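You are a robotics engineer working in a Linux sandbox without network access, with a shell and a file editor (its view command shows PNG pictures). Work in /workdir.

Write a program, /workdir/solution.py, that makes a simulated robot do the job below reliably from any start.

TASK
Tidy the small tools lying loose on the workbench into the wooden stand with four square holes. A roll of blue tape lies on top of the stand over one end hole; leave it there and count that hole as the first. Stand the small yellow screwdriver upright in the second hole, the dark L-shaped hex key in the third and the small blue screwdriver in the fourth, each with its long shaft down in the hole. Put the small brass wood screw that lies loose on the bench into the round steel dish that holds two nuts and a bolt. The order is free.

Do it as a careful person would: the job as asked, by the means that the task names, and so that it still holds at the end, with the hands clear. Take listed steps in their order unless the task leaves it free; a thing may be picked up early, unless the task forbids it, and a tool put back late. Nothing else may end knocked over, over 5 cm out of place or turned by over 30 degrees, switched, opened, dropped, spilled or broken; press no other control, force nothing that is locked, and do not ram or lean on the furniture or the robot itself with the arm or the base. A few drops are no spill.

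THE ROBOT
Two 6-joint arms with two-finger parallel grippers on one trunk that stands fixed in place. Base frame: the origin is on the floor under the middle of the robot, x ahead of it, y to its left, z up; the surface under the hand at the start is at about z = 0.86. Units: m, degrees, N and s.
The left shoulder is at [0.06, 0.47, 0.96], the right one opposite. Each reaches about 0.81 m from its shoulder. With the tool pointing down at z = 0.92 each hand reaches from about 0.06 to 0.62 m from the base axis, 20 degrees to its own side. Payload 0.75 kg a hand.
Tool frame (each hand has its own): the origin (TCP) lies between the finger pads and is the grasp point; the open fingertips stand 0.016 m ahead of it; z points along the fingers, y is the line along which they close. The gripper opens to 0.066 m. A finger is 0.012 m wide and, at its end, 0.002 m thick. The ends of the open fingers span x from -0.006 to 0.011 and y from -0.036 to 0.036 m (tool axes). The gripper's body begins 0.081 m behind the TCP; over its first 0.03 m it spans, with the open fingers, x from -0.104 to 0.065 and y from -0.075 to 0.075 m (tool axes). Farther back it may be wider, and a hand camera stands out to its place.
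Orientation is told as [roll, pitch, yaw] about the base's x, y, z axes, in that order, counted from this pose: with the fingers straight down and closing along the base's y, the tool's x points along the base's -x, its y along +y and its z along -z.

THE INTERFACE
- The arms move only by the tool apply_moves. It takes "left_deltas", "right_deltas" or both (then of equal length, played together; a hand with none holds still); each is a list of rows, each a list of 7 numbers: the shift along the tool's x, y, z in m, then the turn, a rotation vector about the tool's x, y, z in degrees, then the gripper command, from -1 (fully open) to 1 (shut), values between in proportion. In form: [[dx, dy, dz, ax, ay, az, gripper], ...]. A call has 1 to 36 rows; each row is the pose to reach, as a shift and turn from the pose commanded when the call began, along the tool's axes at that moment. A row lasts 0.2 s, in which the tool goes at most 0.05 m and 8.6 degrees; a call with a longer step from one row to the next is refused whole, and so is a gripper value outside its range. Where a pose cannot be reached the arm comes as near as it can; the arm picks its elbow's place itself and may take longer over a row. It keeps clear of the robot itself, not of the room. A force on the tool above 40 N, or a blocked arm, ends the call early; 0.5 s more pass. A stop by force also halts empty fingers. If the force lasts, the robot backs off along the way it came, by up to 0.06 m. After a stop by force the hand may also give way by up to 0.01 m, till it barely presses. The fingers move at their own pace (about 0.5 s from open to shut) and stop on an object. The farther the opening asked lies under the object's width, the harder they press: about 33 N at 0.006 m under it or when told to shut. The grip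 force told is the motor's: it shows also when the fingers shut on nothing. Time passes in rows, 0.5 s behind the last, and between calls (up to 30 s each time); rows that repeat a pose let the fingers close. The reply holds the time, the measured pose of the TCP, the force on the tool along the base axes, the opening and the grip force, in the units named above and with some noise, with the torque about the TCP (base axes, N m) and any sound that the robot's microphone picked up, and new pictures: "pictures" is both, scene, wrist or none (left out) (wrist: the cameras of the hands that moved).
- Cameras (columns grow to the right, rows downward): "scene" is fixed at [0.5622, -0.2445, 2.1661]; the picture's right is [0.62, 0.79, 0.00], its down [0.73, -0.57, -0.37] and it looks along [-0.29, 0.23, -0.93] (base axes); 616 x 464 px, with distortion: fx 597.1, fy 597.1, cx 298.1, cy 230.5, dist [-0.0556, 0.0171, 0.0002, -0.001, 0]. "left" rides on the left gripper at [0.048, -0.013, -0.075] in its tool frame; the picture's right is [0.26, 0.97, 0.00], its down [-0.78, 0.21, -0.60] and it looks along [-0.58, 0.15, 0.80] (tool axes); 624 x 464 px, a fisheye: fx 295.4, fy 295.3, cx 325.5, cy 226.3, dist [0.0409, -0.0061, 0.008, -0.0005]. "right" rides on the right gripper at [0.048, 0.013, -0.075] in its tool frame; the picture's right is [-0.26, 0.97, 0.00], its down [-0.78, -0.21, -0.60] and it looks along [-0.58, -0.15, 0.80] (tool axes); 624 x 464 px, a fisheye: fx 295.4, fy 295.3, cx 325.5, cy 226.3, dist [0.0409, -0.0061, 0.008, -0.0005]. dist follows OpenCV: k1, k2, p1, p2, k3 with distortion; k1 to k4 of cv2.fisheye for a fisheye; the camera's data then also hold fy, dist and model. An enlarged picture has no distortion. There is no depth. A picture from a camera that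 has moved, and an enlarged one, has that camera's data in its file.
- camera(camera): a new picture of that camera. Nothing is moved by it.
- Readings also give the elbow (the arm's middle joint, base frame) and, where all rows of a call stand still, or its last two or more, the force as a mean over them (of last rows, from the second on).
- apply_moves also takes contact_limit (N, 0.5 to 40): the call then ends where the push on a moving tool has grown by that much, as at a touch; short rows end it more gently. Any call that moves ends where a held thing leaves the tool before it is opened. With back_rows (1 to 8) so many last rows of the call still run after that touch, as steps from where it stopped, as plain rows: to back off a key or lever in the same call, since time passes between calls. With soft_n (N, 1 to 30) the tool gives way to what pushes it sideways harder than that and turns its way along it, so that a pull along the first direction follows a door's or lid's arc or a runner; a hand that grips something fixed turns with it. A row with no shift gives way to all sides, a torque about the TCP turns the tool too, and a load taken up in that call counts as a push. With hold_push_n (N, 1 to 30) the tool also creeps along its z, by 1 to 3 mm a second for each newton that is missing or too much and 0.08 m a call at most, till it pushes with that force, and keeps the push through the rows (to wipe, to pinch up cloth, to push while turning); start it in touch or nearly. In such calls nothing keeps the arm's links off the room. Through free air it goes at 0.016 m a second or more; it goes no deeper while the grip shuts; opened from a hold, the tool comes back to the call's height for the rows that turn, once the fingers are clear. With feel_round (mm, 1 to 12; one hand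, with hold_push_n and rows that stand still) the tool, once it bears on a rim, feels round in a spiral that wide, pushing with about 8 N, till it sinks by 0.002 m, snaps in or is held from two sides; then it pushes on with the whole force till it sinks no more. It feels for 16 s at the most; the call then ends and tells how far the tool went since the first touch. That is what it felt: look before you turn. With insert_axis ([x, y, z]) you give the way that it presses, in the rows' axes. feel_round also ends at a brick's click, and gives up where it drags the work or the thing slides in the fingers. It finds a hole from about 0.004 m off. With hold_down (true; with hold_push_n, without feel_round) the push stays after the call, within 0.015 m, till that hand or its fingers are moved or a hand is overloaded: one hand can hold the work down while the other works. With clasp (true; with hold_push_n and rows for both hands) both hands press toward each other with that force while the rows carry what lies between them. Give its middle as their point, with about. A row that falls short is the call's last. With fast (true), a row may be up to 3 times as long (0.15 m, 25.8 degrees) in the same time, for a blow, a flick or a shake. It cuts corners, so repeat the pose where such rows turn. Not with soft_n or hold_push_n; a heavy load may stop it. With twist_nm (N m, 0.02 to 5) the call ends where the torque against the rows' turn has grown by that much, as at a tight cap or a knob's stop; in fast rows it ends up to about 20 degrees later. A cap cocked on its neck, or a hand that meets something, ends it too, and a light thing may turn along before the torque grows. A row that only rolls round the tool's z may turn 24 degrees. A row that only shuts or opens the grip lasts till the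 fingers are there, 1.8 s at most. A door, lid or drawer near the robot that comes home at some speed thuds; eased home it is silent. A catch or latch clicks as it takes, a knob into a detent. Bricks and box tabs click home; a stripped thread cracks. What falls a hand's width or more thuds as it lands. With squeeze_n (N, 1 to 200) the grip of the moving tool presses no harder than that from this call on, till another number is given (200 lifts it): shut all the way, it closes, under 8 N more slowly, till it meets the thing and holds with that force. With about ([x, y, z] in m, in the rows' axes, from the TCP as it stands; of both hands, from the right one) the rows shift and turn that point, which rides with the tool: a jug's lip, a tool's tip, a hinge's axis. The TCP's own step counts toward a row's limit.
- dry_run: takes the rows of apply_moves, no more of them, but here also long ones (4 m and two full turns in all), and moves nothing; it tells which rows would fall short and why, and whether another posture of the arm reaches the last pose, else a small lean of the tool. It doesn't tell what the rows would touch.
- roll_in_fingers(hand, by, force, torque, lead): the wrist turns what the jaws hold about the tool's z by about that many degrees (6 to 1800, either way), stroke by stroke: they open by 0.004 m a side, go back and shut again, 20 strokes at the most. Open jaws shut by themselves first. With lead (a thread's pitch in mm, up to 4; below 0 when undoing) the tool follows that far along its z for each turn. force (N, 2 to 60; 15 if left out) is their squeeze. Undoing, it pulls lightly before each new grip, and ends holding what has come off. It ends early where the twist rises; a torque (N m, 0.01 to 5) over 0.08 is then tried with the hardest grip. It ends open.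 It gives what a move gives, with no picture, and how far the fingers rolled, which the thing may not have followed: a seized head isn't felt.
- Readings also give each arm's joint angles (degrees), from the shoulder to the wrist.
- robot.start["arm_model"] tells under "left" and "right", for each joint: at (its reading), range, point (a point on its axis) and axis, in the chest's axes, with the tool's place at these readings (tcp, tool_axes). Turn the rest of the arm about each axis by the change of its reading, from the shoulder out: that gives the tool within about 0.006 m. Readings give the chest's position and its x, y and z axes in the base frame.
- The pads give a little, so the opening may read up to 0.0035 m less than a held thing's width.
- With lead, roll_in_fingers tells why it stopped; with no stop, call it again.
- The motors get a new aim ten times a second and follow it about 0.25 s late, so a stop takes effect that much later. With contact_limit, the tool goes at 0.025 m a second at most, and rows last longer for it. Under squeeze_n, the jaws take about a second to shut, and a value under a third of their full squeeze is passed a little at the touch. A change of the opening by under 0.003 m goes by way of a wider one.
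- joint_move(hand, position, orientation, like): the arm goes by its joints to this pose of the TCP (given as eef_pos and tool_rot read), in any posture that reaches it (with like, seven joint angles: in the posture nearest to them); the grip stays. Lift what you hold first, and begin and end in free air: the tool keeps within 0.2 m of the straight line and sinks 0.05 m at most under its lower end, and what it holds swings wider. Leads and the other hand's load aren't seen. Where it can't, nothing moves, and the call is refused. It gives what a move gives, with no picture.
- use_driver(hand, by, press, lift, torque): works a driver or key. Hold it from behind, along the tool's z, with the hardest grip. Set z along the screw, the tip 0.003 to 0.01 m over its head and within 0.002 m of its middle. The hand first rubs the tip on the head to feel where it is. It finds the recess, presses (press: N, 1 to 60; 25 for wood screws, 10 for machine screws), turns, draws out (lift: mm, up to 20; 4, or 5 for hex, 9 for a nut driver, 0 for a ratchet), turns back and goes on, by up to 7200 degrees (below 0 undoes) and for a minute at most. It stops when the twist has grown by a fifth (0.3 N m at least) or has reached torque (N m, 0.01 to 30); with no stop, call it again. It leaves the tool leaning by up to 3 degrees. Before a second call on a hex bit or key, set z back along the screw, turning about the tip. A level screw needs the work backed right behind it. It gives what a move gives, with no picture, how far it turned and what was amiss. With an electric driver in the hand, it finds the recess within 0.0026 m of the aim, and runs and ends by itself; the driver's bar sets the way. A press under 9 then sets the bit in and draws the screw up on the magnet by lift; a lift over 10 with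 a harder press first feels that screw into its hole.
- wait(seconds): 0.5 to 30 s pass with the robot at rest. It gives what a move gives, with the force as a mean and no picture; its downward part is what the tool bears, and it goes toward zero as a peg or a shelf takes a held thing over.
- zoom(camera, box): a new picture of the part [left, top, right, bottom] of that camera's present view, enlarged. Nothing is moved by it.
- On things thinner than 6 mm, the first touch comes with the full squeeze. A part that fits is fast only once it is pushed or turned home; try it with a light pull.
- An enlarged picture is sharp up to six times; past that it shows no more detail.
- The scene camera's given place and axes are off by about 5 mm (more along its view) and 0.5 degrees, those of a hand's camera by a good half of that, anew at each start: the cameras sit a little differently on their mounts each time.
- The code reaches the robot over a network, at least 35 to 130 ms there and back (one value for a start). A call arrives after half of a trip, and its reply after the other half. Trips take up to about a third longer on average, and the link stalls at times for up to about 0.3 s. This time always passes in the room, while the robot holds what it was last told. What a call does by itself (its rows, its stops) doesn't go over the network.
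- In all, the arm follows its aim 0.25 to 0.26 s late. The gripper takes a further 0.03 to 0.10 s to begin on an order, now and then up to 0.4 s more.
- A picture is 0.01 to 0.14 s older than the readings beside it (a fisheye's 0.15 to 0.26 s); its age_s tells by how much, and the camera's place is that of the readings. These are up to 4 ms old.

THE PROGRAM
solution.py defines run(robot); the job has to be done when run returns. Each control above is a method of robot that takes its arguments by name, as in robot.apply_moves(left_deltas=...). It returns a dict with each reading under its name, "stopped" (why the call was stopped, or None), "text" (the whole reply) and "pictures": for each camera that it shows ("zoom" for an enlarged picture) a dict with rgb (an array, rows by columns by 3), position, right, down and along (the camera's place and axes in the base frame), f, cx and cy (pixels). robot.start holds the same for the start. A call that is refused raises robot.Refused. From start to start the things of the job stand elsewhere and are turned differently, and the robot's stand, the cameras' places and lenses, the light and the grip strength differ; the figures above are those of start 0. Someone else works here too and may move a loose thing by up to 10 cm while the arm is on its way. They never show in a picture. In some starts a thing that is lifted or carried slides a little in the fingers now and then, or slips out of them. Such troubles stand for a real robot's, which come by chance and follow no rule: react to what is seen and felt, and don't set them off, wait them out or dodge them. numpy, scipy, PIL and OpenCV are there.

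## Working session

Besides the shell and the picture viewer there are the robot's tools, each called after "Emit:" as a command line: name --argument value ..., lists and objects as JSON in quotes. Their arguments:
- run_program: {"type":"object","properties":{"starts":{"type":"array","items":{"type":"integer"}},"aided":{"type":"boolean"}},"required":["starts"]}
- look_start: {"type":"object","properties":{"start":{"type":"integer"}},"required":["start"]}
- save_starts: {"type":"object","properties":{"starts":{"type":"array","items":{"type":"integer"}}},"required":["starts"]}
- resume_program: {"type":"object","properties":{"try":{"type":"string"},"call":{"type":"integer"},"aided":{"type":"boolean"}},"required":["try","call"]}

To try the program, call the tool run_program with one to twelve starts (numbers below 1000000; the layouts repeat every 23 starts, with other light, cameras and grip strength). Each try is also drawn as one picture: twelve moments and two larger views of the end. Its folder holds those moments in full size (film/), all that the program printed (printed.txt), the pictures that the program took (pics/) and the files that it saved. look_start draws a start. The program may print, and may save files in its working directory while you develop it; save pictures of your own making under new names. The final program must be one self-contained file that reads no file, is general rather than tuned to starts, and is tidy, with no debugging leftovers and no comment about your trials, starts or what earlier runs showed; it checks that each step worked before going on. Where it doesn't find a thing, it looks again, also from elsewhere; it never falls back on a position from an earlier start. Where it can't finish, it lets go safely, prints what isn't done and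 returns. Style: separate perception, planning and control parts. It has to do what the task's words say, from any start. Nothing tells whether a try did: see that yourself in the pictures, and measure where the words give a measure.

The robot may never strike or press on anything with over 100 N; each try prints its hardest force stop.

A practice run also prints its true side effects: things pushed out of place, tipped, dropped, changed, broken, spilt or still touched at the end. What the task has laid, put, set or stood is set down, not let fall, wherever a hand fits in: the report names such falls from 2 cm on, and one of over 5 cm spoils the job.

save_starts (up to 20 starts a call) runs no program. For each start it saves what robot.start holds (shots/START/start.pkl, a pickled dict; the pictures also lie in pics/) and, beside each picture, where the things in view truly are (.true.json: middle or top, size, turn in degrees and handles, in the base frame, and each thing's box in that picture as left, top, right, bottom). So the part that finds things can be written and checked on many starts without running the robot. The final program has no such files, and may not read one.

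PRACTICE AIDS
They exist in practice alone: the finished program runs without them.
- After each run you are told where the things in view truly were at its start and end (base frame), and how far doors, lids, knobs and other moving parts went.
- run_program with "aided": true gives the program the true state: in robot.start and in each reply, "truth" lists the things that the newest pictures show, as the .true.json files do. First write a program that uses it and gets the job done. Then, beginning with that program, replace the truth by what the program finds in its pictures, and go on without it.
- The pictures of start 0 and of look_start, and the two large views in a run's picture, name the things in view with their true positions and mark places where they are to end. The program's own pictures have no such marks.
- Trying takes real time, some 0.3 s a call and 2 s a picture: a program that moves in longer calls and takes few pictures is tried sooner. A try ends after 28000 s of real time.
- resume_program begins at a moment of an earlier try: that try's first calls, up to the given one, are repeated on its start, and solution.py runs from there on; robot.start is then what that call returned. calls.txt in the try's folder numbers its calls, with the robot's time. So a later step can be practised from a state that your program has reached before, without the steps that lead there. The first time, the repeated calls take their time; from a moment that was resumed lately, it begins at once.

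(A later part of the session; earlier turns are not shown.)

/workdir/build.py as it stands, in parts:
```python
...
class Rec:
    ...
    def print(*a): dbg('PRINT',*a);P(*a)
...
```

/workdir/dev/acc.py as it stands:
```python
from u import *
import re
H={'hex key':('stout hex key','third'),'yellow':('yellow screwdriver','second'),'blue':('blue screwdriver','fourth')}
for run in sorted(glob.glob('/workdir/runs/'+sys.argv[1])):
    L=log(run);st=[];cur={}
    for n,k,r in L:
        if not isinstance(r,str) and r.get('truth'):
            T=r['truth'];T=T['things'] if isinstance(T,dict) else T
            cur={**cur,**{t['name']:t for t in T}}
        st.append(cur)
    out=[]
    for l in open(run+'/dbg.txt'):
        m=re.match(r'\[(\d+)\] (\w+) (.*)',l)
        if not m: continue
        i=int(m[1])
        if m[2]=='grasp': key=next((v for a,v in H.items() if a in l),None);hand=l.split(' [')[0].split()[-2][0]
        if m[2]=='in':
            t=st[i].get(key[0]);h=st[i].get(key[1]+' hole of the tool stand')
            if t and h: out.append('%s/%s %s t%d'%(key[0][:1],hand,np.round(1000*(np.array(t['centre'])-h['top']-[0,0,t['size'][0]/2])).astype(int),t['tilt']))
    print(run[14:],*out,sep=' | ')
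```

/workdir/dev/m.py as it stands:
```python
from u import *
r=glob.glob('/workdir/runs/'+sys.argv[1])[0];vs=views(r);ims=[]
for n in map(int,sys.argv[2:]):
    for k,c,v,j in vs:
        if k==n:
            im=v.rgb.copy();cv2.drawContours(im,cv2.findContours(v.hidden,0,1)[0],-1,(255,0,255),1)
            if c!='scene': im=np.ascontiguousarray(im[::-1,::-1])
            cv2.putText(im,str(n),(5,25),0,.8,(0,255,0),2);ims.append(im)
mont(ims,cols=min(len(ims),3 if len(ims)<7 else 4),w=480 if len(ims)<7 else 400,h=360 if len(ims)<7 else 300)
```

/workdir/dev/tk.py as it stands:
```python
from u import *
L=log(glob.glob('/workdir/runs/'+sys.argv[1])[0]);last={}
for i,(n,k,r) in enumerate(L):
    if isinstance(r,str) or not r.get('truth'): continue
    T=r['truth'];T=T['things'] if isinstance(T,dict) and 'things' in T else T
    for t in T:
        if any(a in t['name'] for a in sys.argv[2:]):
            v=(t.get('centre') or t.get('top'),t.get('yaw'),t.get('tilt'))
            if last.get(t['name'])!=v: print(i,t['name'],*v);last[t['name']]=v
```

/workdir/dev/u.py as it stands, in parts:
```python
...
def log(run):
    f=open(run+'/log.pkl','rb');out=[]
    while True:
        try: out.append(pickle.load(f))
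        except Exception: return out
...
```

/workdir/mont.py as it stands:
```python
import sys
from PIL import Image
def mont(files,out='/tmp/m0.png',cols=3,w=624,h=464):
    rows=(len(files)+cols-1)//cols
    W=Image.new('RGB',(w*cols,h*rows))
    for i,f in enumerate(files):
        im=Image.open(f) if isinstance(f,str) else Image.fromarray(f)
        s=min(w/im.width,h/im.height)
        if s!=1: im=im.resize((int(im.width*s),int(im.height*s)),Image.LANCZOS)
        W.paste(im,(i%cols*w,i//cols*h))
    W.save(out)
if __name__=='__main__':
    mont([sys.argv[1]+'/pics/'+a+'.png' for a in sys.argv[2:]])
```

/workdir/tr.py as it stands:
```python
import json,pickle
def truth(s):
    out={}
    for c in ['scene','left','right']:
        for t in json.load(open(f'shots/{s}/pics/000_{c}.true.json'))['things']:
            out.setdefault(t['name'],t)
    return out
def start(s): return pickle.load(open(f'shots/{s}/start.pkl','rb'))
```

Emit:
run_program --starts '[27,32,15,16,17,18,20,21,22,42]' --aided true

```text
start 27: the program ran to its end; ended at 530 s after 289 calls; force stops 0; side effects: none; picture: runs/010_start27/film.png
truly, at the start (base frame, m): blue screwdriver middle [0.51, -0.28, 0.868], turned 79.0 degrees; fourth hole of the tool stand top [0.5, -0.126, 0.872], turned -90.0 degrees; stout hex key middle [0.407, -0.109, 0.863], turned -77.0 degrees; third hole of the tool stand top [0.5, -0.059, 0.872], turned -90.0 degrees; yellow screwdriver middle [0.33, 0.219, 0.87], turned 111.0 degrees; brass wood screw middle [0.417, 0.156, 0.863], turned 86.0 degrees; steel parts dish middle [0.416, 0.473, 0.881], turned -98.0 degrees; insulating tape middle [0.5, 0.075, 0.959], turned -90.0 degrees; tool stand middle [0.5, -0.02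, 0.905], turned -90.0 degrees; right screw middle [0.605, -0.035, 0.909], turned to 0.0 degrees (shut -1080.0, open 0.0); left screw middle [0.605, 0.045, 0.917], turned to -1080.0 degrees (shut -1080.0, open 0.0); beech block with a brass plate middle [0.605, 0.005, 0.883], turned -90.0 degrees; pine block middle [0.605, -0.235, 0.895], turned -90.0 degrees; nut middle [0.398, 0.459, 0.878], turned -88.0 degrees; oilstone middle [0.602, 0.28, 0.876], turned -90.0 degrees; nut middle [0.4, 0.487, 0.878], turned -93.0 degrees
truly, at the end (base frame, m): blue screwdriver middle [0.494, -0.12, 0.949], turned -70.0 degrees; fourth hole of the tool stand top [0.5, -0.126, 0.872], turned -90.0 degrees; yellow screwdriver middle [0.496, 0.006, 0.944], turned -12.0 degrees; brass wood screw middle [0.418, 0.497, 0.877], turned -81.0 degrees; steel parts dish middle [0.416, 0.473, 0.881], turned -98.0 degrees; vice jaw middle [0.303, -0.78, 0.93], slid to 0.0 (shut 0.0, open 0.08); ash tool handle middle [0.213, 0.732, 0.896], turned -78.0 degrees; vice screw bar middle [0.228, -0.78, 0.906], turned to 0.0 degrees (shut 0.0, open 200.0); split chisel handle middle [0.265, 0.671, 0.884], turned 6.0 degrees; stubby screwdriver middle [0.241, 0.768, 0.886], turned 97.0 degrees; big screwdriver middle [0.305, 0.642, 0.896], turned -172.0 degrees; oak chisel middle [0.338, 0.716, 0.901], turned 21.0 degrees; wide chisel middle [0.335, 0.696, 0.882], turned 178.0 degrees; orange pliers middle [0.361, 0.744, 0.899], turned -155.0 degrees; orange pliers handle middle [0.344, 0.744, 0.898], turned to 0.0 degrees (shut 0.0, open 28.0); broken chisel handle middle [0.288, 0.737, 0.877], turned -172.0 degrees
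truly, parts that move: right screw turns from -1080 (shut) to 0 (open) degrees: 0 at the start, 0 to 0 on the way, 0 at the end; left screw turns from -1080 (shut) to 0 (open) degrees: -1080 at the start, -1080 to -1080 on the way, -1080 at the end; nail slides from 0 (shut) to 29 (open) mm: 0 at the start, 0 to 0 on the way, 0 at the end; left screw thread slides from -8 (shut) to 0 (open) mm: -7.5 at the start, -7.5 to -7.5 on the way, -7.5 at the end; vice jaw slides from 0 (shut) to 80 (open) mm: 0 at the start, 0 to 0 on the way, 0 at the end; vice screw bar turns from 0 (shut) to 200 (open) degrees: 0 at the start, 0 to 0 on the way, 0 at the end; orange pliers handle turns from 0 (shut) to 28 (open) degrees: 0 at the start, 0 to 0 on the way, 0 at the end
Everything is put away.

start 32: the program ran to its end; ended at 437 s after 244 calls; force stops 0; side effects: none; picture: runs/010_start32/film.png
truly, at the start (base frame, m): blue screwdriver middle [0.399, -0.31, 0.868], turned 8.0 degrees; stout hex key middle [0.354, 0.027, 0.863], turned 116.0 degrees; yellow screwdriver middle [0.307, 0.224, 0.87], turned -126.0 degrees; brass wood screw middle [0.553, 0.191, 0.863], turned -177.0 degrees; steel parts dish middle [0.332, 0.441, 0.881], turned -50.0 degrees; insulating tape middle [0.45, 0.125, 0.959], turned -90.0 degrees; tool stand middle [0.45, 0.03, 0.905], turned -90.0 degrees; nut middle [0.33, 0.418, 0.878], turned -40.0 degrees; nut middle [0.31, 0.439, 0.878], turned -45.0 degrees; bolt middle [0.349, 0.455, 0.883], turned -50.0 degrees; oilstone middle [0.552, 0.33, 0.876], turned -90.0 degrees; right screw middle [0.555, 0.015, 0.909], turned to 0.0 degrees (shut -1080.0, open 0.0); left screw middle [0.555, 0.095, 0.917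], turned to -1080.0 degrees (shut -1080.0, open 0.0); beech block with a brass plate middle [0.555, 0.055, 0.883], turned -90.0 degrees; pine block middle [0.555, -0.185, 0.895], turned -90.0 degrees; paring chisel middle [0.635, 0.31, 0.87], turned 84.0 degrees
truly, at the end (base frame, m): blue screwdriver middle [0.456, -0.07, 0.948], turned -138.0 degrees; stout hex key middle [0.455, -0.007, 0.918], turned -51.0 degrees; yellow screwdriver middle [0.446, 0.056, 0.944], turned -2.0 degrees; brass wood screw middle [0.314, 0.46, 0.877], turned -40.0 degrees; steel parts dish middle [0.332, 0.441, 0.881], turned -50.0 degrees; vice jaw middle [0.253, -0.73, 0.93], slid to 0.0 (shut 0.0, open 0.08); big screwdriver middle [0.255, 0.692, 0.896], turned -172.0 degrees; vice screw bar middle [0.178, -0.73, 0.906], turned to 0.0 degrees (shut 0.0, open 200.0); oak chisel middle [0.288, 0.766, 0.901], turned 21.0 degrees; split chisel handle middle [0.215, 0.721, 0.884], turned 6.0 degrees; maroon screwdriver middle [0.276, 0.712, 0.889], turned -172.0 degrees; long chisel middle [0.298, 0.692, 0.887], turned 180.0 degrees; ash tool handle middle [0.163, 0.782, 0.896], turned -78.0 degrees; wide chisel middle [0.285, 0.746, 0.882], turned 178.0 degrees; orange pliers middle [0.311, 0.794, 0.899], turned -155.0 degrees; stubby screwdriver middle [0.191, 0.818, 0.886], turned 97.0 degrees
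truly, parts that move: right screw turns from -1080 (shut) to 0 (open) degrees: 0 at the start, 0 to 0 on the way, 0 at the end; left screw turns from -1080 (shut) to 0 (open) degrees: -1080 at the start, -1080 to -1080 on the way, -1080 at the end; nail slides from 0 (shut) to 29 (open) mm: 0 at the start, 0 to 0 on the way, 0 at the end; vice jaw slides from 0 (shut) to 80 (open) mm: 0 at the start, 0 to 0 on the way, 0 at the end; vice screw bar turns from 0 (shut) to 200 (open) degrees: 0 at the start, 0 to 0 on the way, 0 at the end; left screw thread slides from -8 (shut) to 0 (open) mm: -7.5 at the start, -7.5 to -7.5 on the way, -7.5 at the end
Everything is put away.

start 15: the program ran to its end; ended at 505 s after 286 calls; force stops 0; side effects: none; picture: runs/010_start15/film.png
truly, at the start (base frame, m): blue screwdriver middle [0.408, -0.279, 0.868], turned 100.0 degrees; fourth hole of the tool stand top [0.4, -0.126, 0.872], turned -90.0 degrees; stout hex key middle [0.294, -0.049, 0.863], turned 47.0 degrees; yellow screwdriver middle [0.283, 0.264, 0.87], turned -25.0 degrees; second hole of the tool stand top [0.4, 0.008, 0.872], turned -90.0 degrees; brass wood screw middle [0.312, 0.146, 0.863], turned 55.0 degrees; steel parts dish middle [0.295, 0.456, 0.881], turned -99.0 degrees; insulating tape middle [0.4, 0.075, 0.959], turned -90.0 degrees; tool stand middle [0.4, -0.02, 0.905], turned -90.0 degrees; left screw middle [0.505, 0.045, 0.917], turned to -1080.0 degrees (shut -1080.0, open 0.0); right screw middle [0.505, -0.035, 0.909], turned to 0.0 degrees (shut -1080.0, open 0.0); oilstone middle [0.502, 0.28, 0.876], turned -90.0 degrees; beech block with a brass plate middle [0.505, 0.005, 0.883], turned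 -90.0 degrees; pine block middle [0.505, -0.235, 0.895], turned -90.0 degrees; nut middle [0.277, 0.443, 0.878], turned -89.0 degrees; bolt middle [0.317, 0.453, 0.883], turned -99.0 degrees
truly, at the end (base frame, m): blue screwdriver middle [0.394, -0.125, 0.949], turned -10.0 degrees; fourth hole of the tool stand top [0.4, -0.126, 0.872], turned -90.0 degrees; stout hex key middle [0.408, -0.059, 0.917], turned -53.0 degrees; yellow screwdriver middle [0.396, 0.009, 0.944], turned -2.0 degrees; second hole of the tool stand top [0.4, 0.008, 0.872], turned -90.0 degrees; brass wood screw middle [0.295, 0.493, 0.877], turned 99.0 degrees; steel parts dish middle [0.295, 0.456, 0.881], turned -99.0 degrees; vice jaw middle [0.202, -0.78, 0.93], slid to 0.0 (shut 0.0, open 0.08); big screwdriver middle [0.205, 0.642, 0.896], turned -172.0 degrees; oak chisel middle [0.238, 0.716, 0.901], turned 21.0 degrees; orange pliers middle [0.262, 0.744, 0.899], turned -155.0 degrees; maroon screwdriver middle [0.226, 0.662, 0.889], turned -172.0 degrees; orange pliers handle middle [0.244, 0.744, 0.898], turned to 0.0 degrees (shut 0.0, open 28.0); rusty bolster middle [0.262, 0.776, 0.906], turned 179.0 degrees; long chisel middle [0.248, 0.642, 0.887], turned 180.0 degrees; tool tub middle [0.234, 0.75, 0.902], turned -90.0 degrees
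truly, parts that move: left screw turns from -1080 (shut) to 0 (open) degrees: -1080 at the start, -1080 to -1080 on the way, -1080 at the end; right screw turns from -1080 (shut) to 0 (open) degrees: 0 at the start, 0 to 0 on the way, 0 at the end; nail slides from 0 (shut) to 29 (open) mm: 0 at the start, 0 to 0 on the way, 0 at the end; left screw thread slides from -8 (shut) to 0 (open) mm: -7.5 at the start, -7.5 to -7.5 on the way, -7.5 at the end; vice jaw slides from 0 (shut) to 80 (open) mm: 0 at the start, 0 to 0 on the way, 0 at the end; orange pliers handle turns from 0 (shut) to 28 (open) degrees: 0 at the start, 0 to 0 on the way, 0 at the end
Everything is put away.

start 16: the program ran to its end; ended at 533 s after 302 calls; force stops 0; side effects: none; picture: runs/010_start16/film.png
truly, at the start (base frame, m): blue screwdriver middle [0.387, -0.246, 0.868], turned 121.0 degrees; fourth hole of the tool stand top [0.4, -0.126, 0.872], turned -90.0 degrees; stout hex key middle [0.3, -0.112, 0.863], turned 41.0 degrees; third hole of the tool stand top [0.4, -0.059, 0.872], turned -90.0 degrees; yellow screwdriver middle [0.244, 0.024, 0.87], turned 34.0 degrees; second hole of the tool stand top [0.4, 0.008, 0.872], turned -90.0 degrees; brass wood screw middle [0.303, 0.161, 0.863], turned 34.0 degrees; steel parts dish middle [0.338, 0.311, 0.881], turned 100.0 degrees; insulating tape middle [0.4, 0.075, 0.959], turned -90.0 degrees; nail middle [0.505, -0.18, 0.946], slid to 0.0 (shut 0.0, open 0.029); tool stand middle [0.4, -0.02, 0.905], turned -90.0 degrees; pine block middle [0.505, -0.235, 0.895], turned -90.0 degrees; bolt middle [0.316, 0.307, 0.883], turned 100.0 degrees; nut middle [0.358, 0.302, 0.878], turned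 105.0 degrees; right screw middle [0.505, -0.035, 0.909], turned to 0.0 degrees (shut -1080.0, open 0.0); left screw middle [0.505, 0.045, 0.917], turned to -1080.0 degrees (shut -1080.0, open 0.0)
truly, at the end (base frame, m): blue screwdriver middle [0.395, -0.131, 0.949], turned 42.0 degrees; fourth hole of the tool stand top [0.4, -0.126, 0.872], turned -90.0 degrees; stout hex key middle [0.41, -0.065, 0.918], turned -51.0 degrees; third hole of the tool stand top [0.4, -0.059, 0.872], turned -90.0 degrees; yellow screwdriver middle [0.396, 0.008, 0.944], turned 9.0 degrees; brass wood screw middle [0.33, 0.346, 0.877], turned 99.0 degrees; steel parts dish middle [0.338, 0.311, 0.881], turned 100.0 degrees; vice jaw middle [0.203, -0.78, 0.93], slid to 0.0 (shut 0.0, open 0.08); big screwdriver middle [0.205, 0.642, 0.896], turned -172.0 degrees; oak chisel middle [0.238, 0.716, 0.901], turned 21.0 degrees; orange pliers middle [0.261, 0.744, 0.899], turned -155.0 degrees; orange pliers handle middle [0.244, 0.744, 0.898], turned to 0.0 degrees (shut 0.0, open 28.0); rusty bolster middle [0.262, 0.776, 0.906], turned 179.0 degrees; long chisel middle [0.248, 0.642, 0.887], turned 180.0 degrees; tool tub middle [0.234, 0.75, 0.902], turned -90.0 degrees; wide chisel middle [0.235, 0.696, 0.882], turned 178.0 degrees
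truly, parts that move: nail slides from 0 (shut) to 29 (open) mm: 0 at the start, 0 to 0 on the way, 0 at the end; right screw turns from -1080 (shut) to 0 (open) degrees: 0 at the start, 0 to 0 on the way, 0 at the end; left screw turns from -1080 (shut) to 0 (open) degrees: -1080 at the start, -1080 to -1080 on the way, -1080 at the end; vice jaw slides from 0 (shut) to 80 (open) mm: 0 at the start, 0 to 0 on the way, 0 at the end; orange pliers handle turns from 0 (shut) to 28 (open) degrees: 0 at the start, 0 to 0 on the way, 0 at the end; left screw thread slides from -8 (shut) to 0 (open) mm: -7.5 at the start, -7.5 to -7.5 on the way, -7.5 at the end; vice screw bar turns from 0 (shut) to 200 (open) degrees: 0 at the start, 0 to 0 on the way, 0 at the end
Everything is put away.

start 17: the program ran to its end; ended at 516 s after 290 calls; force stops 0; side effects: none; picture: runs/010_start17/film.png
truly, at the start (base frame, m): blue screwdriver middle [0.431, -0.38, 0.868], turned -61.0 degrees; stout hex key middle [0.383, 0.108, 0.863], turned 3.0 degrees; third hole of the tool stand top [0.5, -0.009, 0.872], turned -90.0 degrees; yellow screwdriver middle [0.437, 0.266, 0.87], turned 6.0 degrees; second hole of the tool stand top [0.5, 0.058, 0.872], turned -90.0 degrees; brass wood screw middle [0.498, 0.357, 0.863], turned 171.0 degrees; steel parts dish middle [0.364, 0.419, 0.881], turned 150.0 degrees; bolt middle [0.353, 0.4, 0.883], turned 150.0 degrees; insulating tape middle [0.5, 0.125, 0.959], turned -90.0 degrees; nut middle [0.383, 0.429, 0.878], turned 155.0 degrees; nut middle [0.358, 0.441, 0.878], turned 160.0 degrees; tool stand middle [0.5, 0.03, 0.905], turned -90.0 degrees; nail middle [0.605, -0.13, 0.946], slid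 to 0.0 (shut 0.0, open 0.029); oilstone middle [0.602, 0.33, 0.876], turned -90.0 degrees; right screw middle [0.605, 0.015, 0.909], turned to 0.0 degrees (shut -1080.0, open 0.0); left screw middle [0.605, 0.095, 0.917], turned to -1080.0 degrees (shut -1080.0, open 0.0)
truly, at the end (base frame, m): blue screwdriver middle [0.495, -0.081, 0.949], turned 57.0 degrees; stout hex key middle [0.504, -0.007, 0.918], turned -47.0 degrees; third hole of the tool stand top [0.5, -0.009, 0.872], turned -90.0 degrees; yellow screwdriver middle [0.496, 0.062, 0.943], turned -48.0 degrees; brass wood screw middle [0.39, 0.411, 0.877], turned 160.0 degrees; steel parts dish middle [0.364, 0.419, 0.881], turned 150.0 degrees; vice jaw middle [0.302, -0.73, 0.93], slid to 0.0 (shut 0.0, open 0.08); vice screw bar middle [0.228, -0.73, 0.906], turned to 0.0 degrees (shut 0.0, open 200.0); big screwdriver middle [0.305, 0.692, 0.896], turned -172.0 degrees; split chisel handle middle [0.265, 0.721, 0.884], turned 6.0 degrees; ash tool handle middle [0.213, 0.782, 0.896], turned -78.0 degrees; oak chisel middle [0.338, 0.766, 0.901], turned 21.0 degrees; maroon screwdriver middle [0.326, 0.712, 0.889], turned -172.0 degrees; long chisel middle [0.348, 0.692, 0.887], turned 180.0 degrees; stubby screwdriver middle [0.241, 0.818, 0.886], turned 97.0 degrees; wide chisel middle [0.335, 0.746, 0.882], turned 178.0 degrees
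truly, parts that move: nail slides from 0 (shut) to 29 (open) mm: 0 at the start, 0 to 0 on the way, 0 at the end; right screw turns from -1080 (shut) to 0 (open) degrees: 0 at the start, 0 to 0 on the way, 0 at the end; left screw turns from -1080 (shut) to 0 (open) degrees: -1080 at the start, -1080 to -1080 on the way, -1080 at the end; left screw thread slides from -8 (shut) to 0 (open) mm: -7.5 at the start, -7.5 to -7.5 on the way, -7.5 at the end; vice jaw slides from 0 (shut) to 80 (open) mm: 0 at the start, 0 to 0 on the way, 0 at the end; vice screw bar turns from 0 (shut) to 200 (open) degrees: 0 at the start, 0 to 0 on the way, 0 at the end
Everything is put away.

start 18: the program ran to its end; ended at 410 s after 240 calls; force stops 0; side effects: none; picture: runs/010_start18/film.png
truly, at the start (base frame, m): blue screwdriver middle [0.356, -0.322, 0.868], turned 121.0 degrees; stout hex key middle [0.323, -0.038, 0.863], turned -113.0 degrees; third hole of the tool stand top [0.45, -0.009, 0.872], turned -90.0 degrees; yellow screwdriver middle [0.31, 0.083, 0.87], turned 4.0 degrees; second hole of the tool stand top [0.45, 0.058, 0.872], turned -90.0 degrees; brass wood screw middle [0.404, 0.28, 0.863], turned 15.0 degrees; steel parts dish middle [0.313, 0.401, 0.881], turned 91.0 degrees; insulating tape middle [0.45, 0.125, 0.959], turned -90.0 degrees; tool stand middle [0.45, 0.03, 0.905], turned -90.0 degrees; nail middle [0.555, -0.13, 0.946], slid to 0.0 (shut 0.0, open 0.029); right screw middle [0.555, 0.015, 0.909], turned to 0.0 degrees (shut -1080.0, open 0.0); left screw middle [0.555, 0.095, 0.917], turned to -1080.0 degrees (shut -1080.0, open 0.0); bolt middle [0.291, 0.401, 0.883], turned 91.0 degrees; nut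 middle [0.331, 0.389, 0.878], turned 96.0 degrees; beech block with a brass plate middle [0.555, 0.055, 0.883], turned -90.0 degrees; pine block middle [0.555, -0.185, 0.895], turned -90.0 degrees
truly, at the end (base frame, m): blue screwdriver middle [0.456, -0.07, 0.948], turned -152.0 degrees; stout hex key middle [0.455, -0.007, 0.918], turned -49.0 degrees; third hole of the tool stand top [0.45, -0.009, 0.872], turned -90.0 degrees; yellow screwdriver middle [0.446, 0.055, 0.944], turned 1.0 degrees; brass wood screw middle [0.312, 0.43, 0.877], turned -80.0 degrees; steel parts dish middle [0.313, 0.401, 0.881], turned 91.0 degrees; vice jaw middle [0.253, -0.73, 0.93], slid to 0.0 (shut 0.0, open 0.08); vice screw bar middle [0.178, -0.73, 0.906], turned to 0.0 degrees (shut 0.0, open 200.0); big screwdriver middle [0.255, 0.692, 0.896], turned -172.0 degrees; maroon screwdriver middle [0.276, 0.712, 0.889], turned -172.0 degrees; split chisel handle middle [0.215, 0.721, 0.884], turned 6.0 degrees; long chisel middle [0.298, 0.692, 0.887], turned 180.0 degrees; wide chisel middle [0.285, 0.746, 0.882], turned 178.0 degrees; tool tub middle [0.284, 0.8, 0.902], turned -90.0 degrees; marking awl middle [0.319, 0.711, 0.875], turned -176.0 degrees; clear screwdriver middle [0.368, 0.722, 0.893], turned 172.0 degrees
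truly, parts that move: nail slides from 0 (shut) to 29 (open) mm: 0 at the start, 0 to 0 on the way, 0 at the end; right screw turns from -1080 (shut) to 0 (open) degrees: 0 at the start, 0 to 0 on the way, 0 at the end; left screw turns from -1080 (shut) to 0 (open) degrees: -1080 at the start, -1080 to -1080 on the way, -1080 at the end; vice jaw slides from 0 (shut) to 80 (open) mm: 0 at the start, 0 to 0 on the way, 0 at the end; vice screw bar turns from 0 (shut) to 200 (open) degrees: 0 at the start, 0 to 0 on the way, 0 at the end; left screw thread slides from -8 (shut) to 0 (open) mm: -7.5 at the start, -7.5 to -7.5 on the way, -7.5 at the end
Everything is put away.

start 20: the program ran to its end; ended at 622 s after 360 calls; force stops 0; side effects: none; picture: runs/010_start20/film.png
truly, at the start (base frame, m): blue screwdriver middle [0.342, -0.241, 0.868], turned 47.0 degrees; fourth hole of the tool stand top [0.4, -0.076, 0.872], turned -90.0 degrees; stout hex key middle [0.269, -0.085, 0.863], turned 4.0 degrees; third hole of the tool stand top [0.4, -0.009, 0.872], turned -90.0 degrees; yellow screwdriver middle [0.233, 0.164, 0.87], turned 74.0 degrees; brass wood screw middle [0.335, 0.3, 0.863], turned -103.0 degrees; steel parts dish middle [0.291, 0.435, 0.881], turned 71.0 degrees; insulating tape middle [0.4, 0.125, 0.959], turned -90.0 degrees; tool stand middle [0.4, 0.03, 0.905], turned -90.0 degrees; nail middle [0.505, -0.13, 0.946], slid to 0.0 (shut 0.0, open 0.029); right screw middle [0.505, 0.015, 0.909], turned to 0.0 degrees (shut -1080.0, open 0.0); left screw middle [0.505, 0.095, 0.917], turned to -1080.0 degrees (shut -1080.0, open 0.0); beech block with a brass plate middle [0.505, 0.055, 0.883], turned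 -90.0 degrees; pine block middle [0.505, -0.185, 0.895], turned -90.0 degrees; nut middle [0.304, 0.418, 0.878], turned 76.0 degrees; bolt middle [0.27, 0.442, 0.883], turned 70.0 degrees
truly, at the end (base frame, m): blue screwdriver middle [0.406, -0.07, 0.948], turned -146.0 degrees; fourth hole of the tool stand top [0.4, -0.076, 0.872], turned -90.0 degrees; stout hex key middle [0.401, 0.002, 0.918], turned 23.0 degrees; third hole of the tool stand top [0.4, -0.009, 0.872], turned -90.0 degrees; yellow screwdriver middle [0.404, 0.056, 0.944], turned -179.0 degrees; brass wood screw middle [0.283, 0.4, 0.877], turned -100.0 degrees; steel parts dish middle [0.291, 0.435, 0.881], turned 71.0 degrees; vice jaw middle [0.203, -0.73, 0.93], slid to 0.0 (shut 0.0, open 0.08); big screwdriver middle [0.205, 0.692, 0.896], turned -172.0 degrees; oak chisel middle [0.238, 0.766, 0.901], turned 21.0 degrees; vice screw bar middle [0.128, -0.73, 0.906], turned to 0.0 degrees (shut 0.0, open 200.0); long chisel middle [0.248, 0.692, 0.887], turned 180.0 degrees; orange pliers middle [0.261, 0.794, 0.899], turned -155.0 degrees; split chisel handle middle [0.165, 0.721, 0.884], turned 6.0 degrees; wide chisel middle [0.235, 0.746, 0.882], turned 178.0 degrees; clear screwdriver middle [0.318, 0.722, 0.893], turned 172.0 degrees
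truly, parts that move: nail slides from 0 (shut) to 29 (open) mm: 0 at the start, 0 to 0 on the way, 0 at the end; right screw turns from -1080 (shut) to 0 (open) degrees: 0 at the start, 0 to 0 on the way, 0 at the end; left screw turns from -1080 (shut) to 0 (open) degrees: -1080 at the start, -1080 to -1080 on the way, -1080 at the end; left screw thread slides from -8 (shut) to 0 (open) mm: -7.5 at the start, -7.5 to -7.5 on the way, -7.5 at the end; vice jaw slides from 0 (shut) to 80 (open) mm: 0 at the start, 0 to 0 on the way, 0 at the end; vice screw bar turns from 0 (shut) to 200 (open) degrees: 0 at the start, 0 to 0 on the way, 0 at the end
Mishap: the hex key is not where it was seen.
Mishap: the fingers missed the hex key.
Everything is put away.

start 21: the program ran to its end; ended at 505 s after 273 calls; force stops 1, the hardest at 40 N; side effects: none; picture: runs/010_start21/film.png
truly, at the start (base frame, m): blue screwdriver middle [0.306, -0.215, 0.868], turned 31.0 degrees; fourth hole of the tool stand top [0.45, -0.126, 0.872], turned -90.0 degrees; stout hex key middle [0.272, -0.071, 0.863], turned -76.0 degrees; third hole of the tool stand top [0.45, -0.059, 0.872], turned -90.0 degrees; yellow screwdriver middle [0.303, 0.078, 0.87], turned 146.0 degrees; second hole of the tool stand top [0.45, 0.008, 0.872], turned -90.0 degrees; brass wood screw middle [0.469, 0.222, 0.863], turned 63.0 degrees; steel parts dish middle [0.355, 0.424, 0.881], turned -49.0 degrees; insulating tape middle [0.45, 0.075, 0.959], turned -90.0 degrees; tool stand middle [0.45, -0.02, 0.905], turned -90.0 degrees; nail middle [0.555, -0.18, 0.946], slid to 0.0 (shut 0.0, open 0.029); right screw middle [0.555, -0.035, 0.909], turned to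 0.0 degrees (shut -1080.0, open 0.0); left screw middle [0.555, 0.045, 0.917], turned to -1080.0 degrees (shut -1080.0, open 0.0); nut middle [0.354, 0.401, 0.878], turned -39.0 degrees; bent pin middle [0.565, -0.238, 0.937], turned -90.0 degrees; nut middle [0.334, 0.421, 0.878], turned -44.0 degrees
truly, at the end (base frame, m): blue screwdriver middle [0.445, -0.121, 0.949], turned -55.0 degrees; fourth hole of the tool stand top [0.45, -0.126, 0.872], turned -90.0 degrees; stout hex key middle [0.458, -0.059, 0.917], turned -53.0 degrees; third hole of the tool stand top [0.45, -0.059, 0.872], turned -90.0 degrees; yellow screwdriver middle [0.446, 0.008, 0.944], turned -1.0 degrees; second hole of the tool stand top [0.45, 0.008, 0.872], turned -90.0 degrees; brass wood screw middle [0.34, 0.448, 0.877], turned 60.0 degrees; steel parts dish middle [0.355, 0.424, 0.881], turned -49.0 degrees; vice jaw middle [0.252, -0.78, 0.93], slid to 0.0 (shut 0.0, open 0.08); big screwdriver middle [0.255, 0.642, 0.896], turned -172.0 degrees; oak chisel middle [0.288, 0.716, 0.901], turned 21.0 degrees; ash tool handle middle [0.163, 0.732, 0.896], turned -78.0 degrees; stubby screwdriver middle [0.191, 0.768, 0.886], turned 97.0 degrees; orange pliers middle [0.312, 0.744, 0.899], turned -155.0 degrees; split chisel handle middle [0.215, 0.671, 0.884], turned 6.0 degrees; orange pliers handle middle [0.294, 0.744, 0.898], turned to 0.0 degrees (shut 0.0, open 28.0)
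truly, parts that move: nail slides from 0 (shut) to 29 (open) mm: 0 at the start, 0 to 0 on the way, 0 at the end; right screw turns from -1080 (shut) to 0 (open) degrees: 0 at the start, 0 to 0 on the way, 0 at the end; left screw turns from -1080 (shut) to 0 (open) degrees: -1080 at the start, -1080 to -1080 on the way, -1080 at the end; left screw thread slides from -8 (shut) to 0 (open) mm: -7.5 at the start, -7.5 to -7.5 on the way, -7.5 at the end; vice jaw slides from 0 (shut) to 80 (open) mm: 0 at the start, 0 to 0 on the way, 0 at the end; vice screw bar turns from 0 (shut) to 200 (open) degrees: 0 at the start, 0 to 0 on the way, 0 at the end; orange pliers handle turns from 0 (shut) to 28 (open) degrees: 0 at the start, 0 to 0 on the way, 0 at the end
Everything is put away.

start 22: the program ran to its end; ended at 486 s after 267 calls; force stops 0; side effects: none; picture: runs/010_start22/film.png
truly, at the start (base frame, m): blue screwdriver middle [0.415, -0.31, 0.868], turned -118.0 degrees; fourth hole of the tool stand top [0.45, -0.076, 0.872], turned -90.0 degrees; stout hex key middle [0.334, -0.079, 0.863], turned -102.0 degrees; third hole of the tool stand top [0.45, -0.009, 0.872], turned -90.0 degrees; yellow screwdriver middle [0.446, 0.264, 0.87], turned 126.0 degrees; second hole of the tool stand top [0.45, 0.058, 0.872], turned -90.0 degrees; brass wood screw middle [0.37, 0.261, 0.863], turned -100.0 degrees; steel parts dish middle [0.356, 0.452, 0.881], turned 33.0 degrees; insulating tape middle [0.45, 0.125, 0.959], turned -90.0 degrees; tool stand middle [0.45, 0.03, 0.905], turned -90.0 degrees; nut middle [0.356, 0.43, 0.878], turned 38.0 degrees; nut middle [0.378, 0.447, 0.878], turned 43.0 degrees; bolt middle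 [0.344, 0.47, 0.883], turned 33.0 degrees; left screw middle [0.555, 0.095, 0.917], turned to -1080.0 degrees (shut -1080.0, open 0.0); oilstone middle [0.552, 0.33, 0.876], turned -90.0 degrees; right screw middle [0.555, 0.015, 0.909], turned to 0.0 degrees (shut -1080.0, open 0.0)
truly, at the end (base frame, m): blue screwdriver middle [0.445, -0.071, 0.949], turned -61.0 degrees; fourth hole of the tool stand top [0.45, -0.076, 0.872], turned -90.0 degrees; stout hex key middle [0.457, -0.008, 0.917], turned -51.0 degrees; third hole of the tool stand top [0.45, -0.009, 0.872], turned -90.0 degrees; yellow screwdriver middle [0.446, 0.059, 0.944], turned -1.0 degrees; second hole of the tool stand top [0.45, 0.058, 0.872], turned -90.0 degrees; brass wood screw middle [0.335, 0.425, 0.877], turned 59.0 degrees; steel parts dish middle [0.355, 0.452, 0.881], turned 32.0 degrees; vice jaw middle [0.252, -0.73, 0.93], slid to 0.0 (shut 0.0, open 0.08); vice screw bar middle [0.178, -0.73, 0.906], turned to 0.0 degrees (shut 0.0, open 200.0); big screwdriver middle [0.255, 0.692, 0.896], turned -172.0 degrees; split chisel handle middle [0.215, 0.721, 0.884], turned 6.0 degrees; oak chisel middle [0.288, 0.766, 0.901], turned 21.0 degrees; maroon screwdriver middle [0.276, 0.712, 0.889], turned -172.0 degrees; long chisel middle [0.298, 0.692, 0.887], turned 180.0 degrees; ash tool handle middle [0.163, 0.782, 0.896], turned -78.0 degrees
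truly, parts that move: left screw turns from -1080 (shut) to 0 (open) degrees: -1080 at the start, -1080 to -1080 on the way, -1080 at the end; right screw turns from -1080 (shut) to 0 (open) degrees: 0 at the start, 0 to 0 on the way, 0 at the end; nail slides from 0 (shut) to 29 (open) mm: 0 at the start, 0 to 0 on the way, 0 at the end; left screw thread slides from -8 (shut) to 0 (open) mm: -7.5 at the start, -7.5 to -7.5 on the way, -7.5 at the end; vice jaw slides from 0 (shut) to 80 (open) mm: 0 at the start, 0 to 0 on the way, 0 at the end; vice screw bar turns from 0 (shut) to 200 (open) degrees: 0 at the start, 0 to 0 on the way, 0 at the end
Everything is put away.

start 42: the program ran to its end; ended at 396 s after 224 calls; force stops 0; side effects: none; picture: runs/010_start42/film.png
truly, at the start (base frame, m): blue screwdriver middle [0.334, -0.146, 0.868], turned 32.0 degrees; fourth hole of the tool stand top [0.4, -0.026, 0.872], turned -90.0 degrees; stout hex key middle [0.321, 0.187, 0.863], turned 100.0 degrees; third hole of the tool stand top [0.4, 0.041, 0.872], turned -90.0 degrees; yellow screwdriver middle [0.283, 0.351, 0.87], turned -4.0 degrees; brass wood screw middle [0.398, 0.27, 0.863], turned 66.0 degrees; steel parts dish middle [0.284, 0.513, 0.881], turned -179.0 degrees; bolt middle [0.284, 0.491, 0.883], turned -179.0 degrees; insulating tape middle [0.4, 0.175, 0.959], turned -90.0 degrees; oilstone middle [0.502, 0.38, 0.876], turned -90.0 degrees; nut middle [0.296, 0.531, 0.878], turned -174.0 degrees; nut middle [0.268, 0.529, 0.878], turned -169.0 degrees; paring chisel middle [0.585, 0.36, 0.87], turned 84.0 degrees; left screw middle [0.505, 0.145, 0.917], turned to -1080.0 degrees (shut -1080.0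, open 0.0); vice jaw middle [0.203, -0.68, 0.93], slid to 0.0 (shut 0.0, open 0.08); mortar lump middle [0.464, -0.486, 0.865], turned 10.0 degrees
truly, at the end (base frame, m): blue screwdriver middle [0.406, -0.02, 0.949], turned -138.0 degrees; fourth hole of the tool stand top [0.4, -0.026, 0.872], turned -90.0 degrees; stout hex key middle [0.408, 0.048, 0.917], turned -10.0 degrees; third hole of the tool stand top [0.4, 0.041, 0.872], turned -90.0 degrees; yellow screwdriver middle [0.396, 0.107, 0.944], turned -2.0 degrees; brass wood screw middle [0.248, 0.505, 0.877], turned 20.0 degrees; steel parts dish middle [0.284, 0.513, 0.881], turned -179.0 degrees; vice jaw middle [0.203, -0.68, 0.93], slid to 0.0 (shut 0.0, open 0.08); big screwdriver middle [0.205, 0.742, 0.896], turned -172.0 degrees; vice screw bar middle [0.128, -0.68, 0.906], turned to 0.0 degrees (shut 0.0, open 200.0); long chisel middle [0.248, 0.742, 0.887], turned 180.0 degrees; oak chisel middle [0.238, 0.816, 0.901], turned 21.0 degrees; split chisel handle middle [0.165, 0.771, 0.884], turned 6.0 degrees; clear screwdriver middle [0.318, 0.772, 0.893], turned 172.0 degrees; wide chisel middle [0.235, 0.796, 0.882], turned 178.0 degrees; orange pliers middle [0.261, 0.844, 0.899], turned -155.0 degrees
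truly, parts that move: left screw turns from -1080 (shut) to 0 (open) degrees: -1080 at the start, -1080 to -1080 on the way, -1080 at the end; vice jaw slides from 0 (shut) to 80 (open) mm: 0 at the start, 0 to 0 on the way, 0 at the end; right screw turns from -1080 (shut) to 0 (open) degrees: 0 at the start, 0 to 0 on the way, 0 at the end; nail slides from 0 (shut) to 29 (open) mm: 0 at the start, 0 to 0 on the way, 0 at the end; left screw thread slides from -8 (shut) to 0 (open) mm: -7.5 at the start, -7.5 to -7.5 on the way, -7.5 at the end; vice screw bar turns from 0 (shut) to 200 (open) degrees: 0 at the start, 0 to 0 on the way, 0 at the end; orange pliers handle turns from 0 (shut) to 28 (open) degrees: 0 at the start, 0 to 0 on the way, 0 at the end
Everything is put away.
```

```bash
cd /workdir; python dev/tk.py 010_start27 hex | tail -4; python dev/tk.py 010_start20 hex | head -12; grep -n -B9 -A2 "STOP" runs/010_start21/dbg.txt | cut -c1-150;  grep -B14 -A1 "missed" runs/010_start20/dbg.txt | cut -c1-150; python dev/acc.py '010*'
```

```text
110 stout hex key [0.498, -0.052, 0.938] -109.0 90
111 stout hex key [0.498, -0.052, 0.937] -110.0 90
112 stout hex key [0.498, -0.052, 0.934] -111.0 90
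113 stout hex key [0.507, -0.058, 0.917] -52.0 72
0 stout hex key [0.269, -0.085, 0.863] 4.0 0
66 stout hex key [0.269, -0.086, 0.863] 5.0 0
67 stout hex key [0.268, -0.087, 0.918] 5.0 1
68 stout hex key [0.281, -0.087, 0.923] -89.0 0
69 stout hex key [0.282, -0.086, 0.903] -89.0 1
70 stout hex key [0.281, -0.087, 0.877] -89.0 0
71 stout hex key [0.28, -0.086, 0.867] -89.0 1
72 stout hex key [0.281, -0.086, 0.865] -89.0 1
73 stout hex key [0.281, -0.086, 0.864] -89.0 1
74 stout hex key [0.281, -0.086, 0.863] -89.0 0
91 stout hex key [0.348, -0.09, 0.863] -95.0 0
118 stout hex key [0.348, -0.099, 0.863] -95.0 0
113-[186] settle right [-0.299  0.749 -2.094] 0.3815 [-0.18  0.19 -0.13 -0.34  0.12  0.03]
114-[187] sight 0.7174 [0.502 0.12  0.   ] 0.5
115-[188] settle right [0.416 0.276 1.604] 0.2539 [-0.34  0.28  0.01 -0.57 -0.56  0.19]
116-[189] sight 0.5395 [-0.993 -0.759  0.   ] 1.0
117-[191] lower 3.3 7.25
118-[192] lower 1.0 6.84
119-[193] lower 0.9 7.46
120-[194] lower 0.8 11.97
121-[195] down [ 2.11  -0.296  0.832] [0.6, -4.6, 1.8]
122:[196] STOP ['stops so far: 1, the hardest at 40 N', 'stopped in row 1 (right hand): the force on the tool passed its limit at 40 N (the readings a
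123-[197] gripped 0.0163 [ 1.349 -0.825  0.542]
124-[203] handle 0.6088 -1.0 0.0012 0.0006
[134] found 0.8462 [0.238 0.162 0.87 ] 73.5
[134] search hex key [0.82 0.49 0.44 0.44 0.43 0.42]
[134] found 0.8292 [ 0.348 -0.16   0.863] 83.0
[134] search brass screw [0.71 0.34 0.31 0.31 0.3  0.27]
[134] found 0.7348 [0.342 0.298 0.863] -104.0
[134] grasp hex key right 4.2358 [-0.934  0.     0.358] 0.014
[137] settle right [-0.15  -1.233 -1.852] 0.6458 [ 0.17  0.   -0.32 -1.16 -0.13  0.98]
[138] sight 0.8396 [-1.5   -1.012  0.   ] 2.0
[139] settle right [1.106 1.98  2.341] 0.4145 [-0.03  0.08 -0.17 -0.85 -0.15  0.84]
[140] settle right [1.    0.396 0.656] 0.3371 [-0.08  0.09 -0.04 -0.71 -0.08  0.7 ]
[141] sight 0.4185 [-2.475 -1.619  0.   ] 5.0
[143] lower 6.8 12.18
[145] down [1.569 0.568 6.761] [-2.9, -0.9, 8.4]
[146] gripped 0.0 [1.561 0.777 7.254]
[146] PRINT Mishap: the fingers missed the hex key.
[161] dish 0.6448 [0.299 0.434 0.902]Traceback (most recent call last):
  File "/workdir/dev/acc.py", line 18, in <module>
    t=st[i].get(key[0]);h=st[i].get(key[1]+' hole of the tool stand')
                ^^^
NameError: name 'key' is not defined
```

View /workdir/runs/010_start27/film.png

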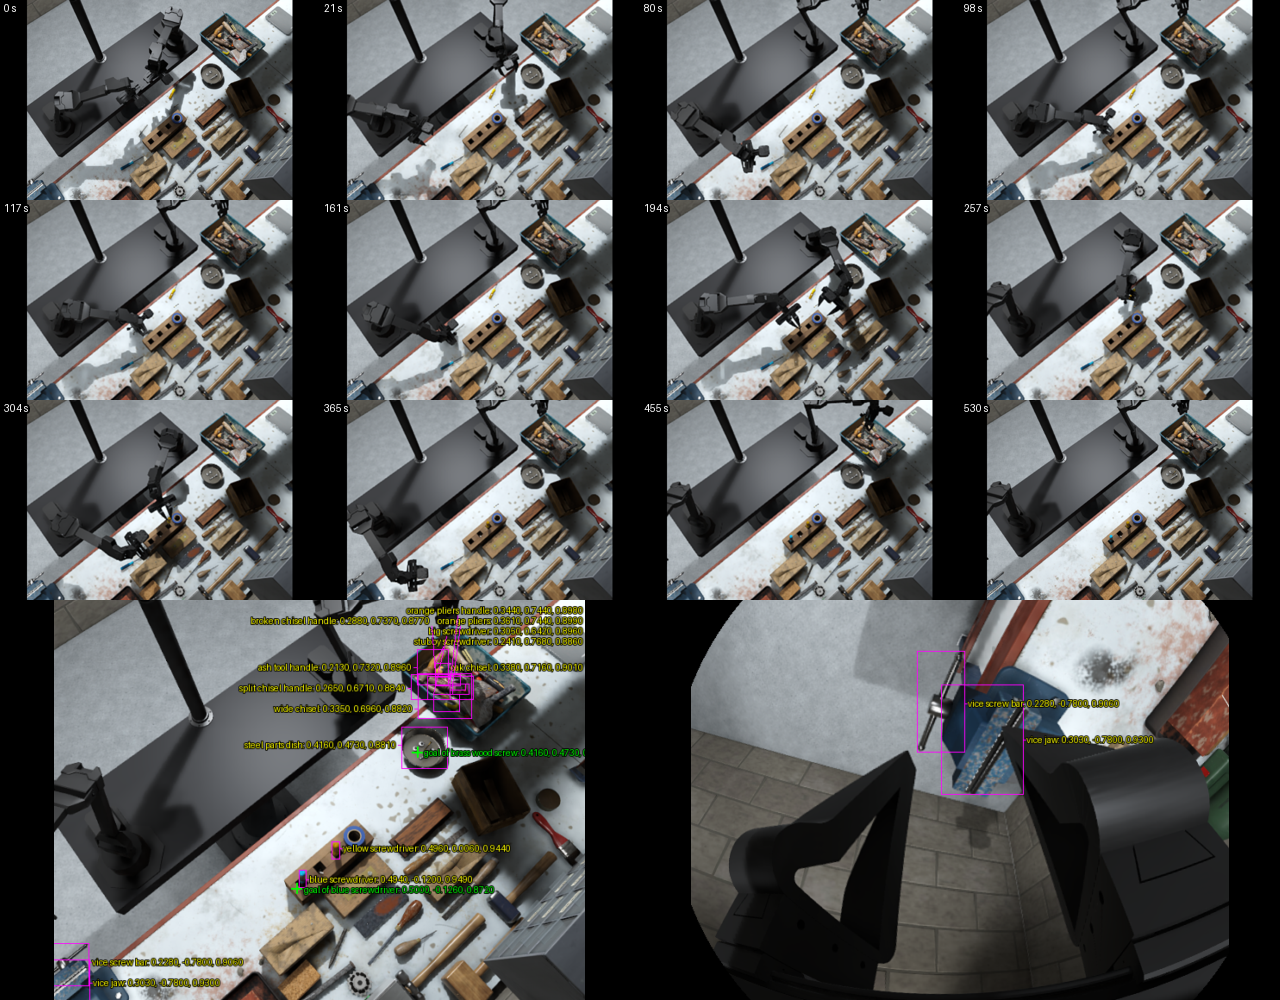

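```bash
cd /workdir && cat > dev/end.py <<'E'
from u import *
for run in sorted(glob.glob('/workdir/runs/'+sys.argv[1])):
    L=log(run);cur={};tr=[]
    for n,k,r in L:
        if not isinstance(r,str) and r.get('truth'):
            T=r['truth'];T=T['things'] if isinstance(T,dict) else T
            cur.update({t['name']:t for t in T})
            h=cur.get('stout hex key')
            if h and h['tilt']>60 and h['centre'][2]>.925: rel=h
    c=np.array(cur['tool stand']['centre'])+[0,-.039,0]
    print(run[14:],[cur[n]['tilt'] for n in ('stout hex key','yellow screwdriver','blue screwdriver')],'rel',np.round(1000*(rel['centre']-c)),rel['tilt'],'end',np.round(1000*(h['centre']-c)),h['yaw'])
print(h)
E
python dev/end.py '0[01][09]*'; python dev/m.py 010_start20 138 141
```

```text
009_start12 [73, 85, 83] rel [ 2.  4. 27.] 89 end [ 7.  1. 12.] -55.0
009_start13 [90, 93, 84] rel [ 0.  6. 29.] 89 end [ 9.  6. 13.] -16.0
009_start14 [85, 90, 91] rel [-5.  6. 28.] 90 end [ 0. -2. 14.] -35.0
009_start4 [0, 93, 84] rel [-55.   6.  28.] 90 end [-99. 206. -42.] -120.0
009_start6 [90, 84, 93] rel [-2.  4. 26.] 90 end [-2.  0. 14.] -39.0
009_start9 [86, 95, 95] rel [ 0.  4. 31.] 90 end [10. -7. 13.] -47.0
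010_start15 [74, 93, 94] rel [ 0.  4. 30.] 90 end [ 8.  0. 12.] -53.0
010_start16 [83, 96, 94] rel [-1.  3. 27.] 90 end [10. -6. 13.] -51.0
010_start17 [73, 95, 93] rel [-1.  3. 31.] 90 end [ 4.  2. 13.] -47.0
010_start18 [74, 92, 82] rel [-2.  4. 26.] 90 end [ 5.  2. 13.] -49.0
010_start20 [76, 85, 82] rel [-2.  5. 27.] 91 end [ 1. 11. 13.] 23.0
010_start21 [73, 92, 94] rel [-2.  5. 27.] 90 end [ 8.  0. 12.] -53.0
010_start22 [73, 92, 94] rel [-2.  4. 26.] 90 end [ 7.  1. 12.] -51.0
010_start27 [72, 93, 91] rel [-2.  7. 29.] 90 end [ 7.  1. 12.] -52.0
010_start32 [75, 92, 83] rel [-2.  5. 33.] 90 end [ 5.  2. 13.] -51.0
010_start42 [88, 92, 84] rel [-2.  4. 30.] 90 end [ 8.  7. 12.] -10.0
{'name': 'stout hex key', 'centre': [0.408, 0.048, 0.917], 'size': [0.093, 0.015, 0.006], 'yaw': -10.0, 'tilt': 88, 'foot_top_z': [0.87, 0.964]}
```

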